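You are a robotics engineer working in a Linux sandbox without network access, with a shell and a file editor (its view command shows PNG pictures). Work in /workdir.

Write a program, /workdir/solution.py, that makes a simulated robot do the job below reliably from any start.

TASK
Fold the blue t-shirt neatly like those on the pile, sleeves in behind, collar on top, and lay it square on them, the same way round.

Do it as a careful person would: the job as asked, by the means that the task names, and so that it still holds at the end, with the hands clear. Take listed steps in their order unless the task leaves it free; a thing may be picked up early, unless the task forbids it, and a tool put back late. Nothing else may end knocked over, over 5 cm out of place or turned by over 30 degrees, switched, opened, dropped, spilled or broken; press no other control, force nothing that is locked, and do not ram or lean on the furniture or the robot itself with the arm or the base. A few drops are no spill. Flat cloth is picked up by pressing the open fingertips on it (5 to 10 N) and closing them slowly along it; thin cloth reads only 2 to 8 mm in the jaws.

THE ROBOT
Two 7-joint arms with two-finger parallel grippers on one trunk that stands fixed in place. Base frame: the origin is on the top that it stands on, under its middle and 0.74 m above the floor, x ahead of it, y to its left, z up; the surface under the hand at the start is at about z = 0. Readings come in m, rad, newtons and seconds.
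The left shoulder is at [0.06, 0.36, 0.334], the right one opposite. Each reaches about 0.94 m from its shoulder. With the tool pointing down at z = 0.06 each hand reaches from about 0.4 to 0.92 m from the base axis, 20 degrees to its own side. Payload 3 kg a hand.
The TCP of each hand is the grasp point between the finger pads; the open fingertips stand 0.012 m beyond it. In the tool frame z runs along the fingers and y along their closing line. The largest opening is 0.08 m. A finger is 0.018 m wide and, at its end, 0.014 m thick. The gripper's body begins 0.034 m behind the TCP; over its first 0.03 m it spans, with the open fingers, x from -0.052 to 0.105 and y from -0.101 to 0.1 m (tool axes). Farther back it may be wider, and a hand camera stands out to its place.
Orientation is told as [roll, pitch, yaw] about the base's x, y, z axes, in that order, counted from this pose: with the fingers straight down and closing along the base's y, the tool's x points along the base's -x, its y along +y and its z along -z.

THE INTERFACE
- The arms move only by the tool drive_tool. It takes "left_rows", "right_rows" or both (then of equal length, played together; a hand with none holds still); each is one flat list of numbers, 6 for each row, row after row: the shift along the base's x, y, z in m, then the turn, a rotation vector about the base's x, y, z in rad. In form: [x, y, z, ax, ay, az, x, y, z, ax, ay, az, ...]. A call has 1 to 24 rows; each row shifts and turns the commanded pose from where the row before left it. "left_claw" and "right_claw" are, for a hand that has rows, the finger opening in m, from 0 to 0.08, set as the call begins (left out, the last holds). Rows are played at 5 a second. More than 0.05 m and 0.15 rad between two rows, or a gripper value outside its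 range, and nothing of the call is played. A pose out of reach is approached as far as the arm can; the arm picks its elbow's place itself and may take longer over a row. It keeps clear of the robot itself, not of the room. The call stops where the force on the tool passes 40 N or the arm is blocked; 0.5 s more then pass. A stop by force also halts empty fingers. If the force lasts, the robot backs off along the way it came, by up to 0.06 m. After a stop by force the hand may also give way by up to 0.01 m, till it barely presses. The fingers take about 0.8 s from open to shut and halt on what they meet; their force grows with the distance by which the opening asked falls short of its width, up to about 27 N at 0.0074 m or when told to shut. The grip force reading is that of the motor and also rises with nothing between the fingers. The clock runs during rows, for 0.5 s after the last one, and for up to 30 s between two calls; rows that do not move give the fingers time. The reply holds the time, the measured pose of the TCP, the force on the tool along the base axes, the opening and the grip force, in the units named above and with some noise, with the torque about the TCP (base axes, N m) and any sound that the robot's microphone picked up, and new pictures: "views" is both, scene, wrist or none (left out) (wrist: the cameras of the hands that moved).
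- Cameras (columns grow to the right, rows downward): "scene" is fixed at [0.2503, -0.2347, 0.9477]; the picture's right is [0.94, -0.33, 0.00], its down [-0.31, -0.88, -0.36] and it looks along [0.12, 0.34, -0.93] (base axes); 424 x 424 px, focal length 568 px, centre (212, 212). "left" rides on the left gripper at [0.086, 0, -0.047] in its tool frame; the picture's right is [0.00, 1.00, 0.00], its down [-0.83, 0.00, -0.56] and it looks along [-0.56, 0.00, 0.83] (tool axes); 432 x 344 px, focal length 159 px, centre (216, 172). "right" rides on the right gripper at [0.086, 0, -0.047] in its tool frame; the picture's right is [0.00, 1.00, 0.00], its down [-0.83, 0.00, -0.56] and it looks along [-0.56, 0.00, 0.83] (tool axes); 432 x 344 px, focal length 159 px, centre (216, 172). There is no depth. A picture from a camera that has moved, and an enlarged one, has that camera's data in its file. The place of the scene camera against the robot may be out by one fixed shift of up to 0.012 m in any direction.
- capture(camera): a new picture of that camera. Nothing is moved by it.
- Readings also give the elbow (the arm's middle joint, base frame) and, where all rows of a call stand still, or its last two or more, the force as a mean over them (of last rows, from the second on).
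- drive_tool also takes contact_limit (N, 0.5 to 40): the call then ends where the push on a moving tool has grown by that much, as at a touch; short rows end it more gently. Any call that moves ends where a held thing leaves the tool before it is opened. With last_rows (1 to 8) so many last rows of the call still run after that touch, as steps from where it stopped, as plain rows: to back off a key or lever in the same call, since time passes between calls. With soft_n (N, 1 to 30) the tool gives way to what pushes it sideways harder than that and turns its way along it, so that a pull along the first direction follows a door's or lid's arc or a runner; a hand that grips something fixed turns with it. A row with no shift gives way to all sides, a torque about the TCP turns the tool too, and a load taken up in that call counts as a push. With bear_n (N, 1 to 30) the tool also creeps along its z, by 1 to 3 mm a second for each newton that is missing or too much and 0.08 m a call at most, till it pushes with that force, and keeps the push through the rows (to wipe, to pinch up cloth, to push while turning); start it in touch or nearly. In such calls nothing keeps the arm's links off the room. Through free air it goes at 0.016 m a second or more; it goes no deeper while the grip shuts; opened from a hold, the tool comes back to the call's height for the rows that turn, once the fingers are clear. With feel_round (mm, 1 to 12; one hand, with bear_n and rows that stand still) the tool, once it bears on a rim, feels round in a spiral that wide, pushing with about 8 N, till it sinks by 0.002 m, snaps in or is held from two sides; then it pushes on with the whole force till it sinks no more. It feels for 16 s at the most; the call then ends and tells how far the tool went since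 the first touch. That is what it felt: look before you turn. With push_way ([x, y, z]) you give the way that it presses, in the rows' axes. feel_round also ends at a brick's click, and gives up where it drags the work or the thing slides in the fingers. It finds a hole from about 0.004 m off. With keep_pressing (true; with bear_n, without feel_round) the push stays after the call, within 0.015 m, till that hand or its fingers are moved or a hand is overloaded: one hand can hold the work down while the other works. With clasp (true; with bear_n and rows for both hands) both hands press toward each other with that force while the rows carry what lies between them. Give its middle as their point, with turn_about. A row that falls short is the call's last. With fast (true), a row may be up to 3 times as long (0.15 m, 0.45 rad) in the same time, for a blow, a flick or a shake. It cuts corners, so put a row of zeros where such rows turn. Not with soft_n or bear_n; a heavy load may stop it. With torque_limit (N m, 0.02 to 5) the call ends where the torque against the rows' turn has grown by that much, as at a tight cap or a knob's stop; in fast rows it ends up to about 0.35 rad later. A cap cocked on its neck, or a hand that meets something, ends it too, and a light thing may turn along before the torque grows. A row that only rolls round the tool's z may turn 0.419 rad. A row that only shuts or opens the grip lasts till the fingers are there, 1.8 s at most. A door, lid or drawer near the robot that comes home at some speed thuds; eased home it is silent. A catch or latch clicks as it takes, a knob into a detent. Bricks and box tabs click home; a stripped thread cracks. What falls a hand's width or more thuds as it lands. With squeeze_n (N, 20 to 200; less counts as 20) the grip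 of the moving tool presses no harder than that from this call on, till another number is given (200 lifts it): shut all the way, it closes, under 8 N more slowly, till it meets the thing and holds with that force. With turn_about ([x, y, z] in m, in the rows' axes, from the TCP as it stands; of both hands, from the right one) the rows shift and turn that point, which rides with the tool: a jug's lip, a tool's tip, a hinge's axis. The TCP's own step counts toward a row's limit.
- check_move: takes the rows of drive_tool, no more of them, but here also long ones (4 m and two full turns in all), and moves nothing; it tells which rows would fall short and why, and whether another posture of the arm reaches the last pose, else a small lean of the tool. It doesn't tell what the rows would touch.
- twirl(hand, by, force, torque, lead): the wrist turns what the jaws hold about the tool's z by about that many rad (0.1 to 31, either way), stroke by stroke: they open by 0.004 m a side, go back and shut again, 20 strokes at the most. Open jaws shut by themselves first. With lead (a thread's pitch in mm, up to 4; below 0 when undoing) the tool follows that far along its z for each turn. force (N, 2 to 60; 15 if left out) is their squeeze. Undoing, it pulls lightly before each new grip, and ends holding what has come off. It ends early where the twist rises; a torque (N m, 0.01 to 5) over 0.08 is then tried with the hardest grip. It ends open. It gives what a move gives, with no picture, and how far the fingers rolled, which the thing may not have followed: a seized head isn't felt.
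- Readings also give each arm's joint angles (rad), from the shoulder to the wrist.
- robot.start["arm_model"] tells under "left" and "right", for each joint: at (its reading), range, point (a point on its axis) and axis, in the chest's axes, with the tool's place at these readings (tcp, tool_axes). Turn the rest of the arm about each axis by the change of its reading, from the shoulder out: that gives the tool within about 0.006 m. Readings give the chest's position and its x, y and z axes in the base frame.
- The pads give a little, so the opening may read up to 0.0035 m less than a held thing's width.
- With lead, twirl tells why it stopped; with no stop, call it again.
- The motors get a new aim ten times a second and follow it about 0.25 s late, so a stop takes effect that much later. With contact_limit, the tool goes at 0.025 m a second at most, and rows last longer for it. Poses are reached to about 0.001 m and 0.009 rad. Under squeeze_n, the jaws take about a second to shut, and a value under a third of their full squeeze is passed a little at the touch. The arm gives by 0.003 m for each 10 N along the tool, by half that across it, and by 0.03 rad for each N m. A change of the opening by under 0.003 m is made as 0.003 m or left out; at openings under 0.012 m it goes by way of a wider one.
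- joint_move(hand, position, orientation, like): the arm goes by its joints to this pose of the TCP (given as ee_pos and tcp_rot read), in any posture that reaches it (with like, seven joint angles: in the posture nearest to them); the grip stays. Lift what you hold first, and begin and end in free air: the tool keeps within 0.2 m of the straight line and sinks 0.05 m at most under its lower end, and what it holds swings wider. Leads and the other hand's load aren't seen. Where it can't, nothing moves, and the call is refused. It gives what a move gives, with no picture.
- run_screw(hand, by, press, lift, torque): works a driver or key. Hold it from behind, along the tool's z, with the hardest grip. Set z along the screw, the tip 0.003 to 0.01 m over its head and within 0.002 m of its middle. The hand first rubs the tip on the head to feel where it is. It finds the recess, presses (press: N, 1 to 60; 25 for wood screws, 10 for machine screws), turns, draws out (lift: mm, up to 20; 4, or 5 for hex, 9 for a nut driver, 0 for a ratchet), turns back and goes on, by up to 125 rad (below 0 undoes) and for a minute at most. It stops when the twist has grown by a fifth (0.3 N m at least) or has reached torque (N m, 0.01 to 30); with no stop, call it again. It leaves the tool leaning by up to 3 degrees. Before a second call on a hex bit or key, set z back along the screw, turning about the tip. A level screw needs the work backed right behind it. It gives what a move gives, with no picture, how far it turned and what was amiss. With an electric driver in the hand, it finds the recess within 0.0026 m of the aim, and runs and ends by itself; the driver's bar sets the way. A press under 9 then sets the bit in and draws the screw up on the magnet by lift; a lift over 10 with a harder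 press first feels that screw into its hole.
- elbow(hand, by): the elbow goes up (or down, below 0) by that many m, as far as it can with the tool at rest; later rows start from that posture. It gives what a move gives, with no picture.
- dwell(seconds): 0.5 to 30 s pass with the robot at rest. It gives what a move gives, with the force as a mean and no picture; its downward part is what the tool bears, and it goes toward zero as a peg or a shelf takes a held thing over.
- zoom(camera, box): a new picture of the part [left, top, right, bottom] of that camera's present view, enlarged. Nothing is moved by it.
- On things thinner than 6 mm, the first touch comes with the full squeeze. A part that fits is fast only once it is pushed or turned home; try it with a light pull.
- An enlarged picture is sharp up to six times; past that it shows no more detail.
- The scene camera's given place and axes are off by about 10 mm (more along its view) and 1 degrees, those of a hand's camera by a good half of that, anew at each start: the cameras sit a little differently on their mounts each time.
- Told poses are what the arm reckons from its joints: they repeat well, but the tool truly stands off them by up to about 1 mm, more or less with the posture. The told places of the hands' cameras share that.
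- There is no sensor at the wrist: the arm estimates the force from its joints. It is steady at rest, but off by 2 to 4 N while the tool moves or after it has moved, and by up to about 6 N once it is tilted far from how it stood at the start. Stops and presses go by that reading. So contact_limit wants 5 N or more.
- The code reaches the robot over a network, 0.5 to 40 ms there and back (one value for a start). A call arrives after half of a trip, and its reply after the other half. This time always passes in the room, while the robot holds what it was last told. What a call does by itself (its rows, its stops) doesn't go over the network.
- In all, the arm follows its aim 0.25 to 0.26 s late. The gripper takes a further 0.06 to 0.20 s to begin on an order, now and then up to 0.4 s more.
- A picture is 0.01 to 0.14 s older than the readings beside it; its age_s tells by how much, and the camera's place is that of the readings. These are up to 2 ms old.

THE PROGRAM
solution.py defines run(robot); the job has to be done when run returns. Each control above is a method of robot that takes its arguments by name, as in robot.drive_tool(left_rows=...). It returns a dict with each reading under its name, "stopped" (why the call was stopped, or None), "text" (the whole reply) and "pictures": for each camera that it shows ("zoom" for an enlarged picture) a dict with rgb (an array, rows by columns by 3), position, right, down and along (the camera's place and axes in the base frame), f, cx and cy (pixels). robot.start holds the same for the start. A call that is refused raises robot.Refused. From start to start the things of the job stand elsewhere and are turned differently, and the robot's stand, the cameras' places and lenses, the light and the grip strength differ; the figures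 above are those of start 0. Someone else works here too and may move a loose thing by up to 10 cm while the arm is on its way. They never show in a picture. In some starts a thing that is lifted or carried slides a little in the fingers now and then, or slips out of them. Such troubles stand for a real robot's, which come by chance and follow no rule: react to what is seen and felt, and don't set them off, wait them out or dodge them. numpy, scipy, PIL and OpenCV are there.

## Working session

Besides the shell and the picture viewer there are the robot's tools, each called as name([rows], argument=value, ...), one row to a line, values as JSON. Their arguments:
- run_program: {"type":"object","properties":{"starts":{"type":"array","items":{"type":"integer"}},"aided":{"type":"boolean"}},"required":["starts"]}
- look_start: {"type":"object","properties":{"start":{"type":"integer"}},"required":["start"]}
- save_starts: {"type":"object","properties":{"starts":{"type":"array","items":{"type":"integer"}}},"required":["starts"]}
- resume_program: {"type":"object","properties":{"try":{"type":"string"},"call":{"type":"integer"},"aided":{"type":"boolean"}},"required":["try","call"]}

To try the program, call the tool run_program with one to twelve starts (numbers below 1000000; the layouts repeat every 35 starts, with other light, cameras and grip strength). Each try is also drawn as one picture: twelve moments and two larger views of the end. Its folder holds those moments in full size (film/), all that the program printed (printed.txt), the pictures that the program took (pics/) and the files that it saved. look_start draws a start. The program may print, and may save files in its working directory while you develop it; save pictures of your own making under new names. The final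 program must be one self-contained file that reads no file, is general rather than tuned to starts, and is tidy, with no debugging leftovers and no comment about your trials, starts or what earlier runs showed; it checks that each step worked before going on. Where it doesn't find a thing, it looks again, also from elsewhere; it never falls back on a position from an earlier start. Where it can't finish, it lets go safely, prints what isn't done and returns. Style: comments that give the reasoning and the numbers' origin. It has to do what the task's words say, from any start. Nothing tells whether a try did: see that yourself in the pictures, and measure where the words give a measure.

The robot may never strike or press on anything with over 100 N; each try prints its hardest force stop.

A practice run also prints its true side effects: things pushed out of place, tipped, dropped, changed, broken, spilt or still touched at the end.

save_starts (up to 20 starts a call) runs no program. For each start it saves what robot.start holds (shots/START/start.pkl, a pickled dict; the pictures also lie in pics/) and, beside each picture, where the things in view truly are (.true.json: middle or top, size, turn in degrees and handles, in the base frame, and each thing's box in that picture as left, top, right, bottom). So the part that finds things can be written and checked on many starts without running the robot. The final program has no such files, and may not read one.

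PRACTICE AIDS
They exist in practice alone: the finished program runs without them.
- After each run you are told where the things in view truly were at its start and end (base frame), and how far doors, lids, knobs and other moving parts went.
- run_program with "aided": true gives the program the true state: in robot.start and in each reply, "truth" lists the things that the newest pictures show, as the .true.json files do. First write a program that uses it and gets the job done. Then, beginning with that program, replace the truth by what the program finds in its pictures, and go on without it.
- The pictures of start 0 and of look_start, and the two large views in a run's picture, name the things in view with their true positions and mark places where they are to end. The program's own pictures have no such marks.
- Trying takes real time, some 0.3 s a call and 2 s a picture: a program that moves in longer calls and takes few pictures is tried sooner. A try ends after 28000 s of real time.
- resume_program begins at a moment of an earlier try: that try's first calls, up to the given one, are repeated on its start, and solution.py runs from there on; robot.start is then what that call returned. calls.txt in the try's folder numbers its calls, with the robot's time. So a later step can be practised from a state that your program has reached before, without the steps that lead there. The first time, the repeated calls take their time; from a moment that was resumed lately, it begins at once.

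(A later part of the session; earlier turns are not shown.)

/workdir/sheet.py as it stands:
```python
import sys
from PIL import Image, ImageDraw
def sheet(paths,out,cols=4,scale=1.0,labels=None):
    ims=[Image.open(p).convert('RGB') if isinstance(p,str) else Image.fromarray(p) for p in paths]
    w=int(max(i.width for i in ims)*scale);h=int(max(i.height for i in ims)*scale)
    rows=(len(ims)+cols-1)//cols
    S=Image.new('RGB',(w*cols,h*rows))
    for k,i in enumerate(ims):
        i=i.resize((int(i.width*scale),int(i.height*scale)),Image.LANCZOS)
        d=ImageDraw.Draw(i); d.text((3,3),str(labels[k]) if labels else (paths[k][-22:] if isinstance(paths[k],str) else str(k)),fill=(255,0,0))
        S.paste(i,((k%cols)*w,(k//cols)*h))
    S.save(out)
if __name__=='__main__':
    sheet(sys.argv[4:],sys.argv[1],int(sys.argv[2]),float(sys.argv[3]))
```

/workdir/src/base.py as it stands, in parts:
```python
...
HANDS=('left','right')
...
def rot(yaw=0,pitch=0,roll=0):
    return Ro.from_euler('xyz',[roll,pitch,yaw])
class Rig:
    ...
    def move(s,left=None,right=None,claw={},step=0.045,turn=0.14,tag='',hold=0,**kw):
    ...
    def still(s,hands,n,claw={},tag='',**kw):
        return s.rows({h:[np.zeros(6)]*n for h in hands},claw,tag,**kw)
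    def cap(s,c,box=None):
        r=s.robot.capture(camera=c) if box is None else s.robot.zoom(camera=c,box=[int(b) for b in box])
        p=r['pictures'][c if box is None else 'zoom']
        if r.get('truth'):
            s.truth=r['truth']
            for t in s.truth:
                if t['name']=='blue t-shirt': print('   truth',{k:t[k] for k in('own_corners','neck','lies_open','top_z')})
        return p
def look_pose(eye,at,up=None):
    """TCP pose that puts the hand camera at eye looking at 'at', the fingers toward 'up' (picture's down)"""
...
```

run_program(starts=[0,6,24,14], aided=true)

```text
start 0: the program ran to its end; ended at 23 s after 20 calls; force stops 0; side effects: tee is still touched; picture: runs/005_start0/film.png
truly, at the start (base frame, m): blue t-shirt middle [0.331, -0.024, 0.035], its own corners (two of the hem, then the upper outer ends) [[0.404, -0.003, 0.002], [0.339, -0.027, 0.001], [0.253, 0.048, 0.001], [0.412, -0.085, 0.001]], the middle of its top edge [0.239, -0.029, 0.002], 21% lying open; folded blue t-shirt middle [0.382, 0.271, 0.037], turned 99.0 degrees; folded blue t-shirt middle [0.368, 0.271, 0.016], turned 96.0 degrees; t-shirt board middle [0.375, 0.273, 0.003], turned 98.0 degrees
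truly, at the end (base frame, m): blue t-shirt middle [0.353, 0.084, 0.453], its own corners (two of the hem, then the upper outer ends) [[0.398, 0.121, 0.237], [0.365, 0.096, 0.264], [0.296, 0.064, 0.458], [0.339, 0.042, 0.386]], the middle of its top edge [0.349, 0.056, 0.633], 10% lying open
 0.8] o79.9
   truth {'own_corners': [[0.404, -0.003, 0.002], [0.339, -0.027, 0.001], [0.253, 0.048, 0.001], [0.412, -0.085, 0.001]], 'neck': [0.239, -0.029, 0.002], 'lies_open': 0.21, 'top_z': 0.118}
[     8    4.4]   | l [0.303 0.079 0.153] F[-1.6, 0.6, 1.0] o79.9 | r [ 0.488 -0.348  0.272] F[0.1, -0.5, 1.0] o79.9
   truth {'own_corners': [[0.404, -0.003, 0.002], [0.339, -0.027, 0.001], [0.253, 0.048, 0.001], [0.412, -0.085, 0.001]], 'neck': [0.239, -0.029, 0.002], 'lies_open': 0.21, 'top_z': 0.118}
[    12    6.2]   | l [0.4 0.3 0.3] F[0.3, -0.3, -0.2] o79.9 | r [ 0.488 -0.348  0.272] F[0.0, 0.2, 2.0] o79.9
[    15    7.9]   | l [0.4   0.299 0.3  ] F[0.5, -0.2, -0.7] o79.9 | r [ 0.325 -0.148  0.158] F[1.9, 1.4, 1.7] o79.9
   truth {'own_corners': [[0.404, -0.003, 0.002], [0.339, -0.027, 0.001], [0.253, 0.048, 0.001], [0.412, -0.085, 0.001]], 'neck': [0.239, -0.029, 0.002], 'lies_open': 0.21, 'top_z': 0.118}
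[    18    9.5]   | l [0.4   0.299 0.3  ] F[0.1, 0.9, -0.5] o79.9 | r [ 0.43  -0.052  0.147] F[0.9, 0.1, 2.8] o79.9
   truth {'own_corners': [[0.404, -0.003, 0.002], [0.339, -0.027, 0.001], [0.253, 0.048, 0.001], [0.412, -0.085, 0.001]], 'neck': [0.239, -0.029, 0.002], 'lies_open': 0.21, 'top_z': 0.118}
[    22   11.2]   | l [0.4   0.299 0.3  ] F[-1.1, 0.7, -0.4] o79.9 | r [ 0.4  -0.35  0.3 ] F[2.6, -0.5, 2.2] o79.9
[    69   13.2] down  | l [ 0.237 -0.044  0.017] F[-1.8, -1.1, 1.4] o50.0 | r [ 0.4  -0.35  0.3 ] F[1.4, -0.9, 2.8] o79.9
[    91   14.3] press  | l [ 0.237 -0.044  0.015] F[-1.4, -1.1, 5.0] o50.0 | r [ 0.4  -0.35  0.3 ] F[1.4, -0.8, 2.8] o79.9
[   162   17.2] shut  | l [ 0.237 -0.044  0.015] F[-0.4, 0.3, 6.0] o4.3 | r [ 0.4  -0.35  0.3 ] F[1.4, -0.8, 2.8] o79.9
[   259   20.0] lift  | l [0.35  0.05  0.647] F[-2.1, 0.3, -2.3] o4.3 | r [ 0.35  -0.293  0.424] F[1.9, 0.7, 1.9] o79.9
   truth {'own_corners': [[0.45, 0.031, 0.244], [0.416, 0.061, 0.27], [0.353, 0.108, 0.468], [0.352, 0.072, 0.394]], 'neck': [0.354, 0.051, 0.633], 'lies_open': 0.11, 'top_z': 0.654}
   truth {'own_corners': [[0.444, 0.031, 0.245], [0.412, 0.061, 0.27], [0.351, 0.106, 0.467], [0.348, 0.068, 0.394]], 'neck': [0.354, 0.051, 0.633], 'lies_open': 0.11, 'top_z': 0.654}
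[   356   23.1] turn  | l [0.349 0.05  0.647] F[-1.0, 1.7, -0.6] o4.3 | r [ 0.35  -0.293  0.424] F[2.1, 0.7, 2.4] o79.9
   truth {'own_corners': [[0.397, 0.122, 0.237], [0.364, 0.096, 0.264], [0.296, 0.063, 0.458], [0.339, 0.042, 0.386]], 'neck': [0.349, 0.056, 0.633], 'lies_open': 0.1, 'top_z': 0.657}

start 6: the program ran to its end; ended at 10 s after 8 calls; force stops 0; side effects: tee is still touched; picture: runs/005_start6/film.png
truly, at the start (base frame, m): blue t-shirt middle [0.368, -0.027, 0.035], its own corners (two of the hem, then the upper outer ends) [[0.442, -0.012, 0.002], [0.377, -0.03, 0.001], [0.296, 0.052, 0.001], [0.443, -0.095, 0.001]], the middle of its top edge [0.276, -0.024, 0.002], 21% lying open; folded blue t-shirt middle [0.381, 0.334, 0.037], turned 80.0 degrees; folded blue t-shirt middle [0.373, 0.348, 0.016], turned 78.0 degrees; t-shirt board middle [0.375, 0.339, 0.003], turned 79.0 degrees
truly, at the end (base frame, m): blue t-shirt middle [0.353, 0.046, 0.404], its own corners (two of the hem, then the upper outer ends) [[0.374, 0.043, 0.192], [0.348, 0.078, 0.347], [0.344, 0.037, 0.631], [0.316, 0.056, 0.196]], the middle of its top edge [0.399, 0.133, 0.431], 10% lying open
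/workdir/runs/005_start6
[    40    1.9] down  | l [0.309 0.04  0.018] F[-1.0, -1.7, 1.4] o50.1 | r [ 0.522 -0.167  0.282] F[0.0, 1.4, 0.4] o80.1
[    65    3.0] press  | l [0.309 0.04  0.017] F[-1.1, -1.7, 5.3] o50.1 | r [ 0.522 -0.168  0.282] F[0.1, 1.4, 0.4] o80.1
[   129    5.4] shut  | l [0.31  0.039 0.017] F[-0.3, -1.4, 6.1] o3.9 | r [ 0.522 -0.168  0.282] F[0.1, 1.4, 0.4] o80.1
[   194    7.9] lift  | l [0.35  0.052 0.648] F[-1.6, -0.8, -1.2] o4.2 | r [ 0.35  -0.293  0.424] F[1.1, 1.8, -1.4] o80.1
   truth {'own_corners': [[0.378, 0.001, 0.195], [0.401, 0.044, 0.352], [0.338, 0.058, 0.631], [0.413, 0.078, 0.201]], 'neck': [0.436, -0.022, 0.44], 'lies_open': 0.13, 'top_z': 0.659}
   truth {'own_corners': [[0.375, 0.002, 0.194], [0.402, 0.041, 0.353], [0.338, 0.058, 0.631], [0.418, 0.077, 0.203]], 'neck': [0.433, -0.026, 0.441], 'lies_open': 0.12, 'top_z': 0.659}
[   302   10.5] turn  | l [0.351 0.051 0.648] F[0.0, 0.4, 0.0] o3.9 | r [ 0.35  -0.293  0.424] F[1.0, 2.1, -1.5] o80.1
   truth {'own_corners': [[0.374, 0.043, 0.192], [0.348, 0.078, 0.347], [0.344, 0.037, 0.631], [0.317, 0.056, 0.196]], 'neck': [0.399, 0.133, 0.431], 'lies_open': 0.1, 'top_z': 0.659}

start 24: the program ran to its end; ended at 15 s after 8 calls; force stops 0; side effects: tee is still touched; picture: runs/005_start24/film.png
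truly, at the start (base frame, m): blue t-shirt middle [0.333, -0.043, 0.035], its own corners (two of the hem, then the upper outer ends) [[0.403, -0.015, 0.002], [0.342, -0.045, 0.001], [0.247, 0.021, 0.001], [0.42, -0.095, 0.001]], the middle of its top edge [0.242, -0.058, 0.002], 21% lying open; folded blue t-shirt middle [0.4, 0.237, 0.037], turned 104.0 degrees; folded blue t-shirt middle [0.387, 0.235, 0.016], turned 102.0 degrees; t-shirt board middle [0.393, 0.238, 0.003], turned 103.0 degrees
truly, at the end (base frame, m): blue t-shirt middle [0.356, 0.066, 0.419], its own corners (two of the hem, then the upper outer ends) [[0.347, 0.084, 0.214], [0.376, 0.021, 0.376], [0.331, 0.032, 0.578], [0.421, 0.076, 0.217]], the middle of its top edge [0.298, 0.035, 0.404], 11% lying open
/workdir/runs/005_start24
[    47    2.1] down  | l [ 0.229 -0.029  0.017] F[0.5, -1.1, -0.3] o50.0 | r [ 0.561 -0.401  0.333] F[0.3, -0.4, 0.3] o79.9
[    75    3.2] press  | l [ 0.23  -0.03   0.015] F[-0.2, 0.1, 6.1] o49.7 | r [ 0.561 -0.4    0.333] F[0.3, -0.3, 0.0] o79.9
[   216    9.5] shut  | l [ 0.23  -0.03   0.016] F[-1.2, -1.4, 7.2] o2.7 | r [ 0.561 -0.4    0.333] F[0.3, -0.5, 0.1] o79.9
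[   335   12.2] lift  | l [0.35  0.051 0.647] F[-0.2, -1.0, 0.0] o2.7 | r [ 0.35  -0.293  0.424] F[1.7, 1.4, 1.7] o79.9
   truth {'own_corners': [[0.446, 0.061, 0.224], [0.354, 0.038, 0.373], [0.338, 0.069, 0.576], [0.429, -0.009, 0.223]], 'neck': [0.367, 0.114, 0.407], 'lies_open': 0.12, 'top_z': 0.656}
   truth {'own_corners': [[0.445, 0.061, 0.224], [0.354, 0.038, 0.373], [0.338, 0.069, 0.576], [0.428, -0.009, 0.222]], 'neck': [0.366, 0.114, 0.407], 'lies_open': 0.12, 'top_z': 0.656}
[   434   14.9] turn  | l [0.35  0.051 0.647] F[1.2, -1.1, -0.6] o2.7 | r [ 0.35  -0.293  0.424] F[1.6, 1.8, 1.6] o79.9
   truth {'own_corners': [[0.347, 0.083, 0.214], [0.377, 0.021, 0.376], [0.332, 0.032, 0.578], [0.421, 0.076, 0.218]], 'neck': [0.299, 0.035, 0.404], 'lies_open': 0.11, 'top_z': 0.656}

start 14: the program ran to its end; ended at 15 s after 8 calls; force stops 0; side effects: tee is still touched; picture: runs/005_start14/film.png
truly, at the start (base frame, m): blue t-shirt middle [0.27, -0.035, 0.035], its own corners (two of the hem, then the upper outer ends) [[0.345, -0.04, 0.002], [0.276, -0.041, 0.001], [0.22, 0.059, 0.001], [0.325, -0.12, 0.001]], the middle of its top edge [0.181, -0.009, 0.002], 21% lying open; folded blue t-shirt middle [0.384, 0.397, 0.037], turned 86.0 degrees; folded blue t-shirt middle [0.374, 0.409, 0.016], turned 84.0 degrees; t-shirt board middle [0.377, 0.401, 0.003], turned 85.0 degrees
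truly, at the end (base frame, m): blue t-shirt middle [0.344, 0.035, 0.46], its own corners (two of the hem, then the upper outer ends) [[0.343, 0.129, 0.384], [0.289, 0.07, 0.242], [0.331, -0.001, 0.271], [0.36, 0.06, 0.633]], the middle of its top edge [0.378, 0.022, 0.469], 12% lying open
/workdir/runs/005_start14
[    39    2.1] down  | l [ 0.314 -0.112  0.019] F[0.0, -0.1, 3.0] o50.1 | r [ 0.496 -0.203  0.317] F[-0.6, -0.1, -0.2] o80.0
[    76    3.2] press  | l [ 0.314 -0.112  0.018] F[0.0, 0.5, 5.8] o50.1 | r [ 0.496 -0.203  0.317] F[-0.7, 0.0, 0.1] o80.0
[   218    9.6] shut  | l [ 0.315 -0.112  0.018] F[0.5, -0.6, 5.7] o7.2 | r [ 0.496 -0.203  0.317] F[-0.4, 0.2, 0.0] o80.0
[   382   12.3] lift  | l [0.35  0.051 0.647] F[0.9, -1.7, -0.3] o6.9 | r [ 0.35  -0.293  0.424] F[1.9, -2.3, 2.1] o80.0
   truth {'own_corners': [[0.434, 0.061, 0.386], [0.354, 0.124, 0.245], [0.296, 0.077, 0.276], [0.358, 0.04, 0.632]], 'neck': [0.328, 0.022, 0.473], 'lies_open': 0.13, 'top_z': 0.659}
   truth {'own_corners': [[0.435, 0.06, 0.386], [0.353, 0.123, 0.245], [0.296, 0.076, 0.276], [0.358, 0.04, 0.632]], 'neck': [0.327, 0.021, 0.473], 'lies_open': 0.13, 'top_z': 0.659}
[   476   14.5] turn  | l [0.35  0.051 0.647] F[-0.1, 0.2, 0.0] o6.6 | r [ 0.35  -0.293  0.424] F[2.1, -2.5, 2.0] o80.0
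   truth {'own_corners': [[0.343, 0.129, 0.384], [0.289, 0.07, 0.242], [0.331, -0.001, 0.271], [0.36, 0.06, 0.633]], 'neck': [0.378, 0.022, 0.469], 'lies_open': 0.12, 'top_z': 0.659}
```

```bash
cd /workdir; ls runs
```

```text
002_start1
004_start0
005_start0
005_start14
005_start24
005_start6
```

```bash
cd /workdir; for s in 0 6 24 14; do ls -l --time-style=full-iso runs/005_start$s runs/005_start$s/pics | awk '{print $7,$9}' | sort | sed -n '4,5p;$p' | tr '\n' ' '; echo; done; cd runs; python3 ../sheet.py /tmp/a.png 3 1.4 $(ls 005_start0/pics/*zoom.png | head -5);  python3 ../sheet.py /tmp/b.png 4 1.05 $(for s in 0 6 24 14; do ls 005_start$s/pics/*zoom.png | tail -2; done)
```

```text
    16:37:37.247494505 film 
    16:38:08.191495810 film 
    16:38:26.687496590 film 
    16:40:51.643502704 film 
```

View /tmp/a.png

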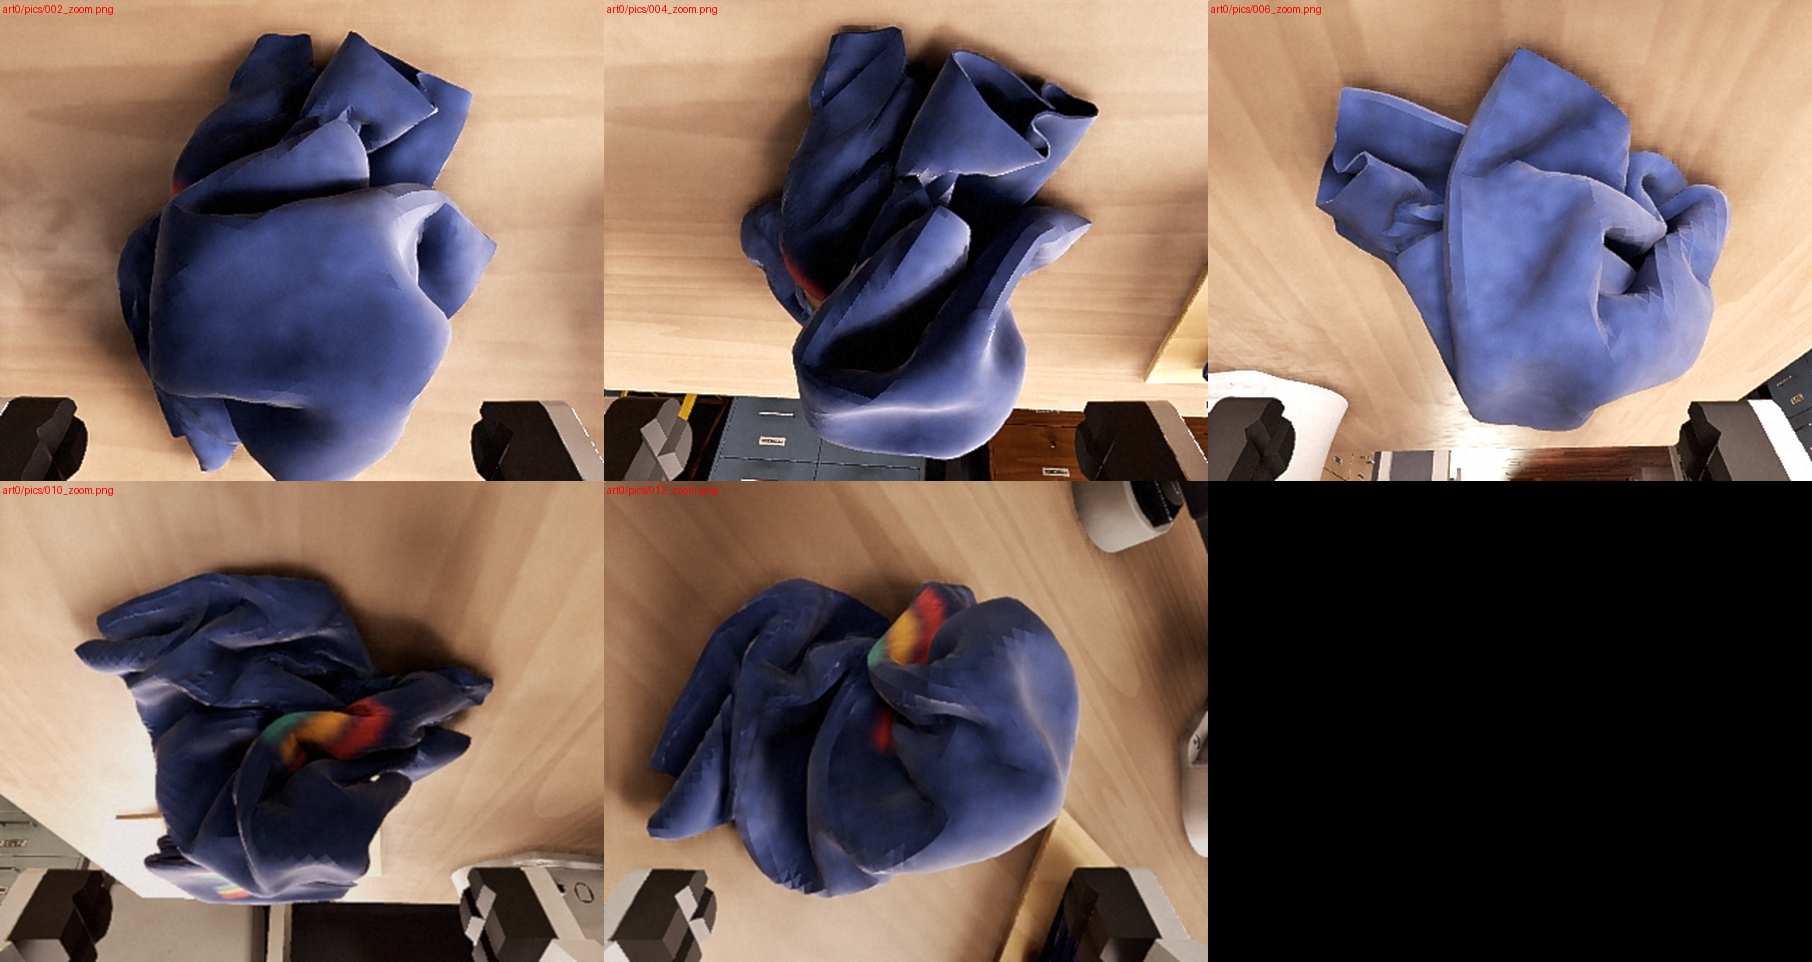

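View /tmp/b.png

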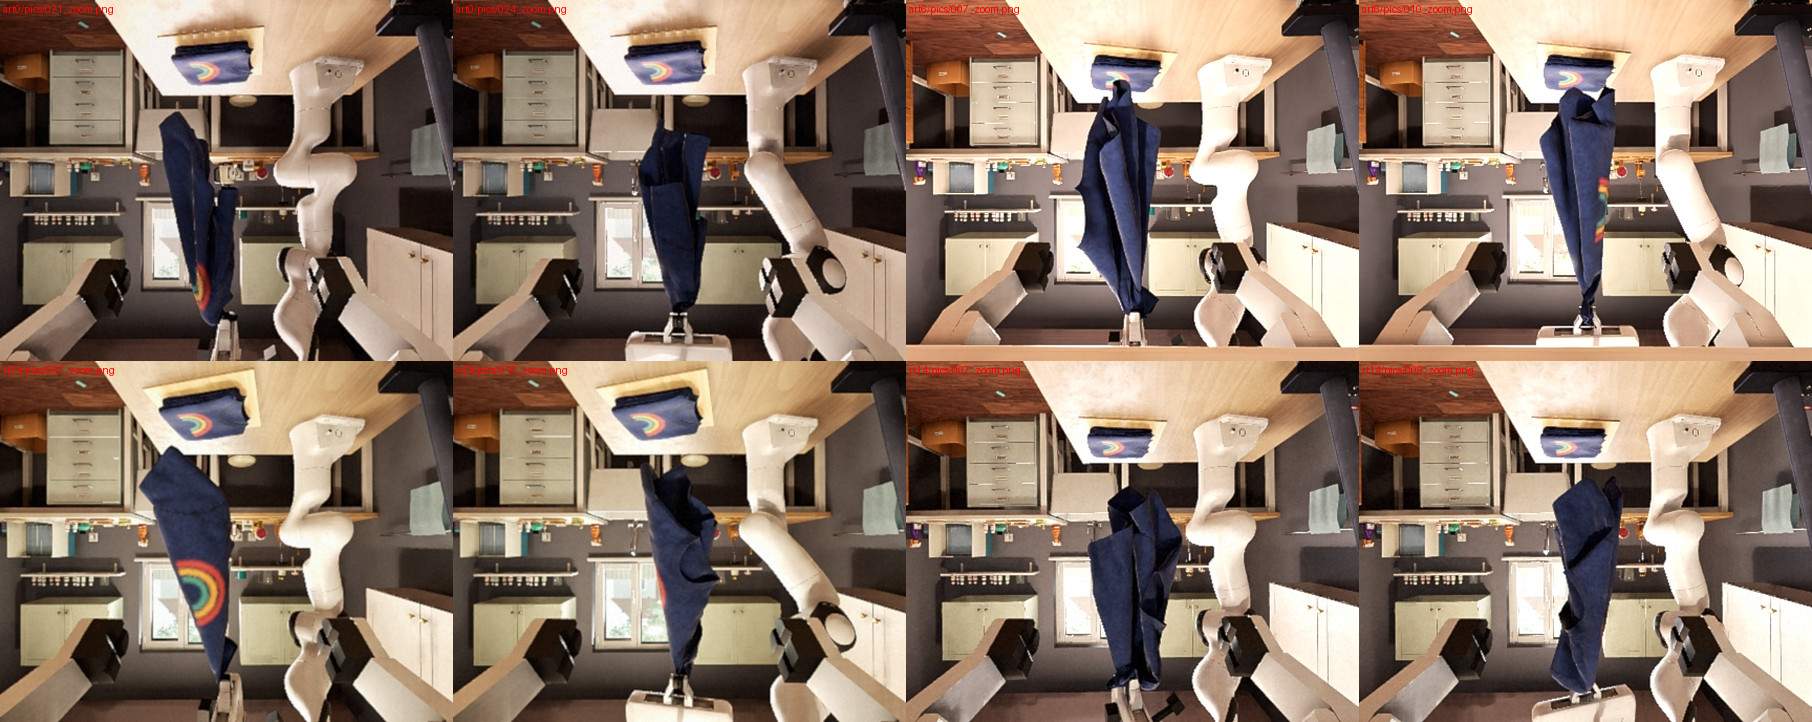

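```bash
cd /workdir; cat > dev.py <<'E'
import json,numpy as np,cv2,glob
from PIL import Image
from sheet import sheet
def load(p):
    d={k:(np.array(v) if isinstance(v,list) else v) for k,v in json.load(open(p[:-4]+'.json')).items()}
    d['rgb']=np.array(Image.open(p).convert('RGB')); return d
def proj(p,P):
    P=np.asarray(P,float)-p['position']; d=P@p['along']
    return np.stack([p['cx']+p['f']*(P@p['right'])/d,p['cy']+p['f']*(P@p['down'])/d],-1)
E
python3 - <<'E'
from dev import *
ims=[]
pts={'h1':[0.404,-0.003,0.002],'h2':[0.339,-0.027,0.001],'u1':[0.253,0.048,0.001],'u2':[0.412,-0.085,0.001],'n':[0.239,-0.029,0.002],'c':[0.449,-0.07,0.006],'d':[0.315,0.078,0.005]}
for f in ['runs/005_start0/pics/002_zoom.png','runs/005_start0/pics/012_zoom.png','runs/005_start0/pics/010_zoom.png','runs/004_start0/pics/001_zoom.png']:
    p=load(f); im=cv2.resize((255*(p['rgb']/255)**0.55).astype('u1'),None,fx=2,fy=2,interpolation=cv2.INTER_CUBIC)
    for k,P in pts.items():
        u=tuple((proj(p,P)*2).astype(int).tolist()); cv2.circle(im,u,3,(255,0,0),-1); cv2.putText(im,k,u,0,0.6,(255,255,0),1)
    ims.append(im[:720])
sheet(ims,'/tmp/a.png',2)
E
```

```text
(no output)
```

View /tmp/a.png

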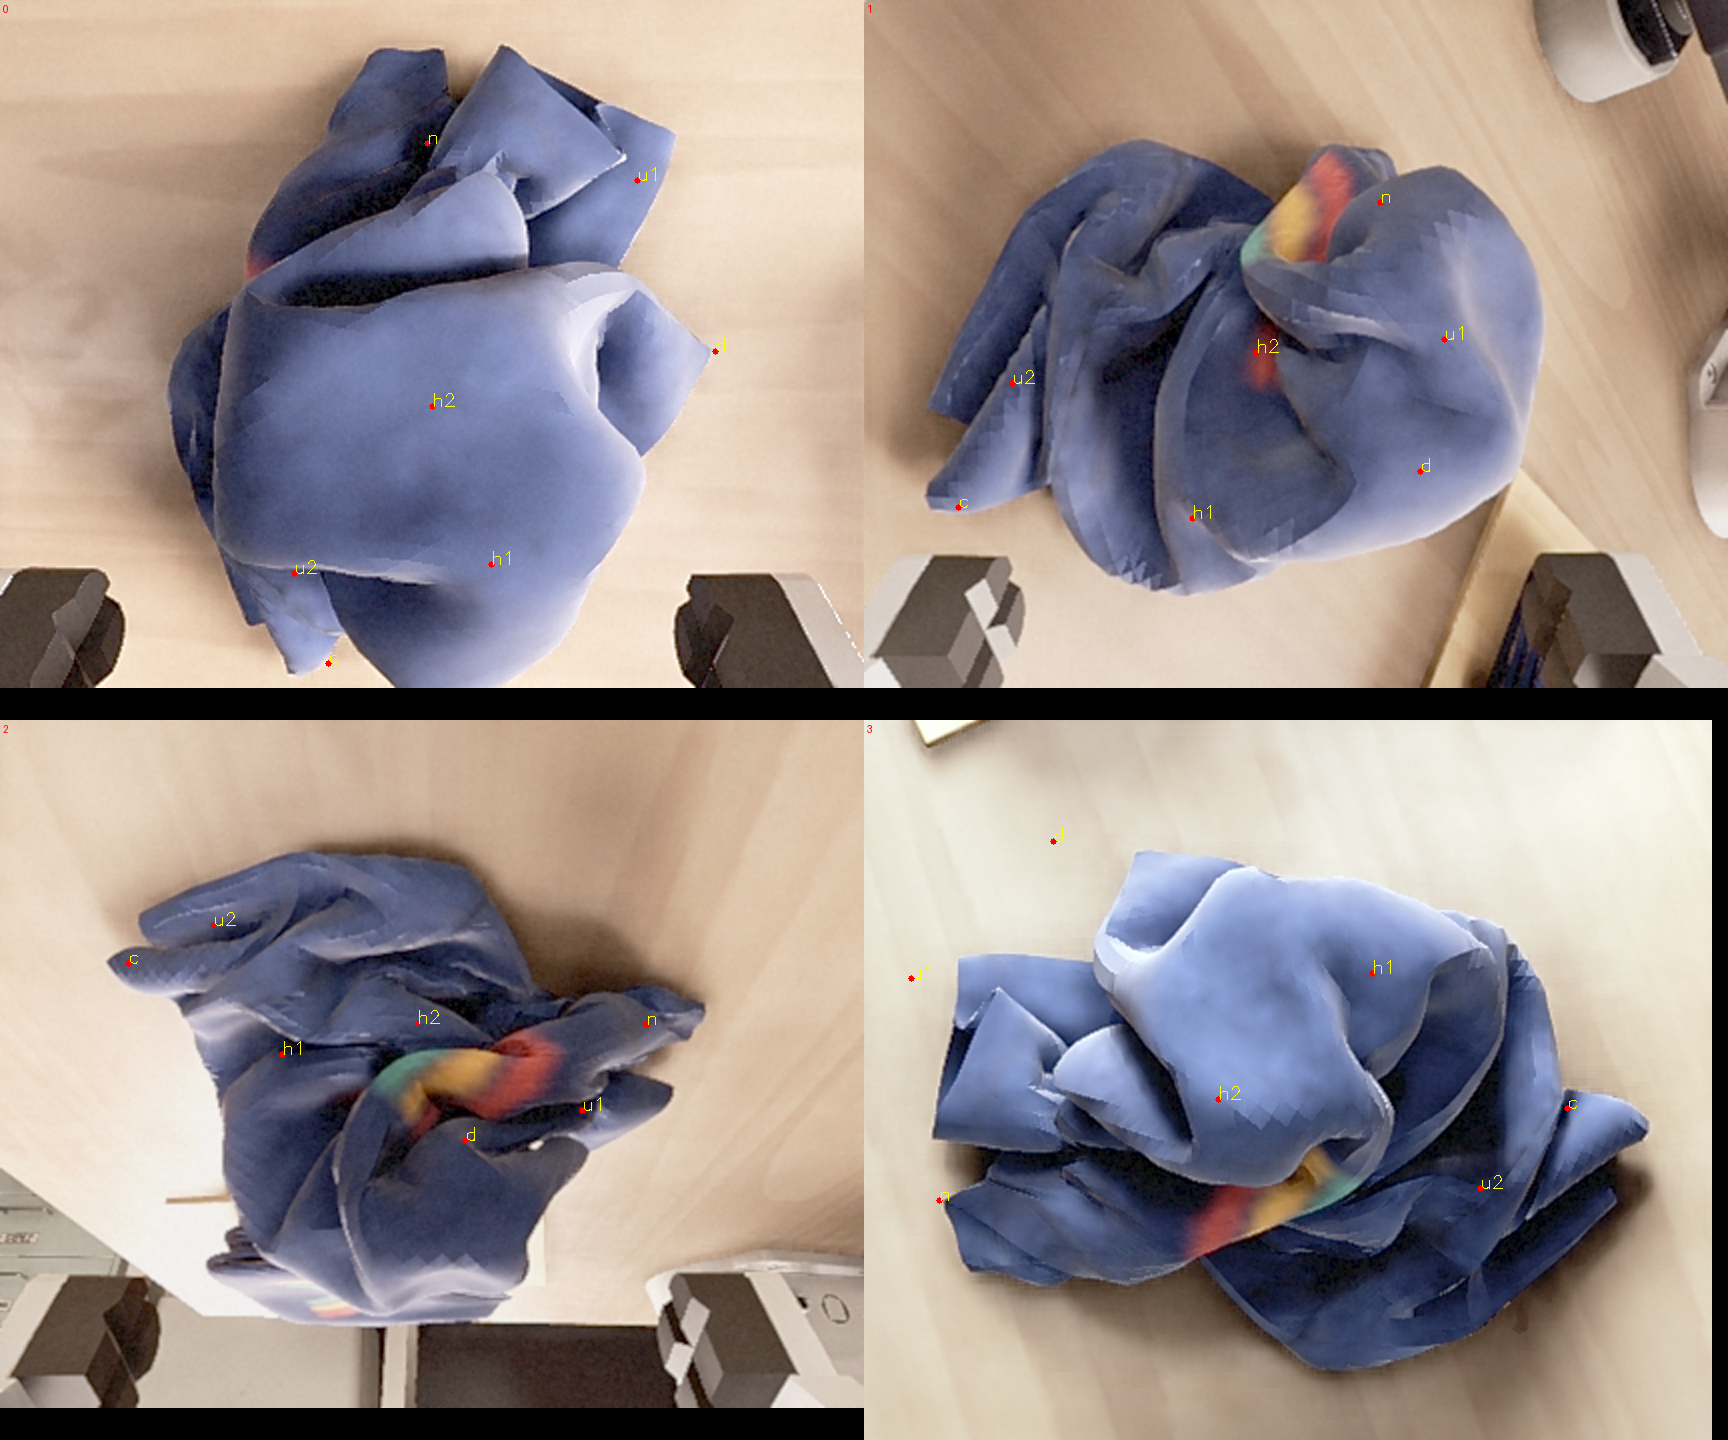

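```bash
cd /workdir
cat > src/exp2.py <<'E'
def shirt(robot):
    return [t for t in robot.start['truth'] if t['name']=='blue t-shirt'][0]
def run(robot):
    g=Rig(robot); S=int(os.getcwd().split('start')[-1])
    t=shirt(robot); c=np.array(t['centre']); n=np.array(t['neck'])
    u=(n-c)[:2]; u/=np.linalg.norm(u); v=np.array([-u[1],u[0]]); a=np.arctan2(u[1],u[0])%(2*np.pi)-np.pi
    H=lambda x,y,z=0:np.r_[c[:2]+u*x+v*y,z]
    # left point, right point, slow, lay direction (deg), 
    V={25:((0.076,-0.077),(-0.105,0.055),True,0),
       22:((0.076,-0.077),(-0.105,0.055),False,0),
       34:((0.08,-0.07),(-0.09,0.062),False,0),
       6:((0.08,-0.08),(-0.11,0.05),False,180),
       16:((0.076,-0.077),(-0.095,0.055),False,-70),
       14:((0.076,-0.077),(-0.1,0.06),False,70)}[S]
    A,B=H(*V[0]),H(*V[1]); Z=np.array([0,0,1.])
    g.move(left=[([0.3,0.25,0.3],rot(a/2))],right=[([0.5,-0.25,0.3],rot(1.5))],claw={'left':0.05,'right':0.05},step=0.12,turn=0.4)
    g.move(left=[(A+Z*0.17,rot(a)),(A+Z*0.05,None)],right=[(B+Z*0.17,rot(a+np.pi)),(B+Z*0.05,None)],step=0.09,turn=0.4,tag='over')
    g.move(left=(A+Z*0.015,None),right=(B+Z*0.015,None),step=0.02,tag='down')
    if V[2]: g.still(HANDS,1,{h:0 for h in HANDS},'shut',bear_n=6)
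    else: g.still(HANDS,1,{h:0 for h in HANDS},'shut')
    d=np.radians(V[3]); f=np.array([np.cos(d),np.sin(d),0]); 
    d2=0 if V[3]==180 else d
    w=np.array([-np.sin(d2),np.cos(d2),0])
    mid=np.array([0.36,-0.06,0]); start=mid-f*0.19; end=mid+f*0.19
    if V[3]==180: start,end=np.array([0.68,0,0]),np.array([0.28,0,0])
    m0=(A+B)/2; e=(A-B)/np.linalg.norm(A-B)
    top=m0*0.5+start*0.5
    g.move(left=[(m0+e*0.13+Z*0.25,None),(top+w*0.19+Z*0.52,rot(d2-np.pi/2))],right=[(m0-e*0.13+Z*0.25,None),(top-w*0.19+Z*0.52,rot(d2+np.pi/2))],step=0.06,turn=0.3,tag='lift')
    g.cap('scene'); g.cap('left'); g.cap('right')
    half=0.19
    for k in range(3):
        F0=(np.array(g.r['left_ft_force'])-g.r['right_ft_force'])@w/2
        half+=0.015
        g.move(left=(top+w*half+Z*0.52,None),right=(top-w*half+Z*0.52,None),tag='spread %.3f'%half)
        F=(np.array(g.r['left_ft_force'])-g.r['right_ft_force'])@w/2
        print('tension',F0,F)
        if F<-4: break
    g.cap('scene')
    path=[start+Z*0.42,start+f*0.1+Z*0.28,end-f*0.1+Z*0.1,end+Z*0.025]
    g.move(left=[(p+w*half,None) for p in path],right=[(p-w*half,None) for p in path],tag='lay')
    g.still(HANDS,2,{h:0.04 for h in HANDS},'open')
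    g.move(left=[(g.p['left']+w*0.03+Z*0.1,None),([0.4,0.35,0.35],None)],right=[(g.p['right']-w*0.03+Z*0.1,None),look_pose(mid+Z*0.45,mid,[0,1,0])],claw={h:0.08 for h in HANDS},step=0.1,turn=0.3,tag='away')
    g.cap('scene'); g.cap('right'); g.cap('right',[86,68,346,275])
E
cat src/base.py src/exp2.py > solution.py
```

```text
(no output)
```

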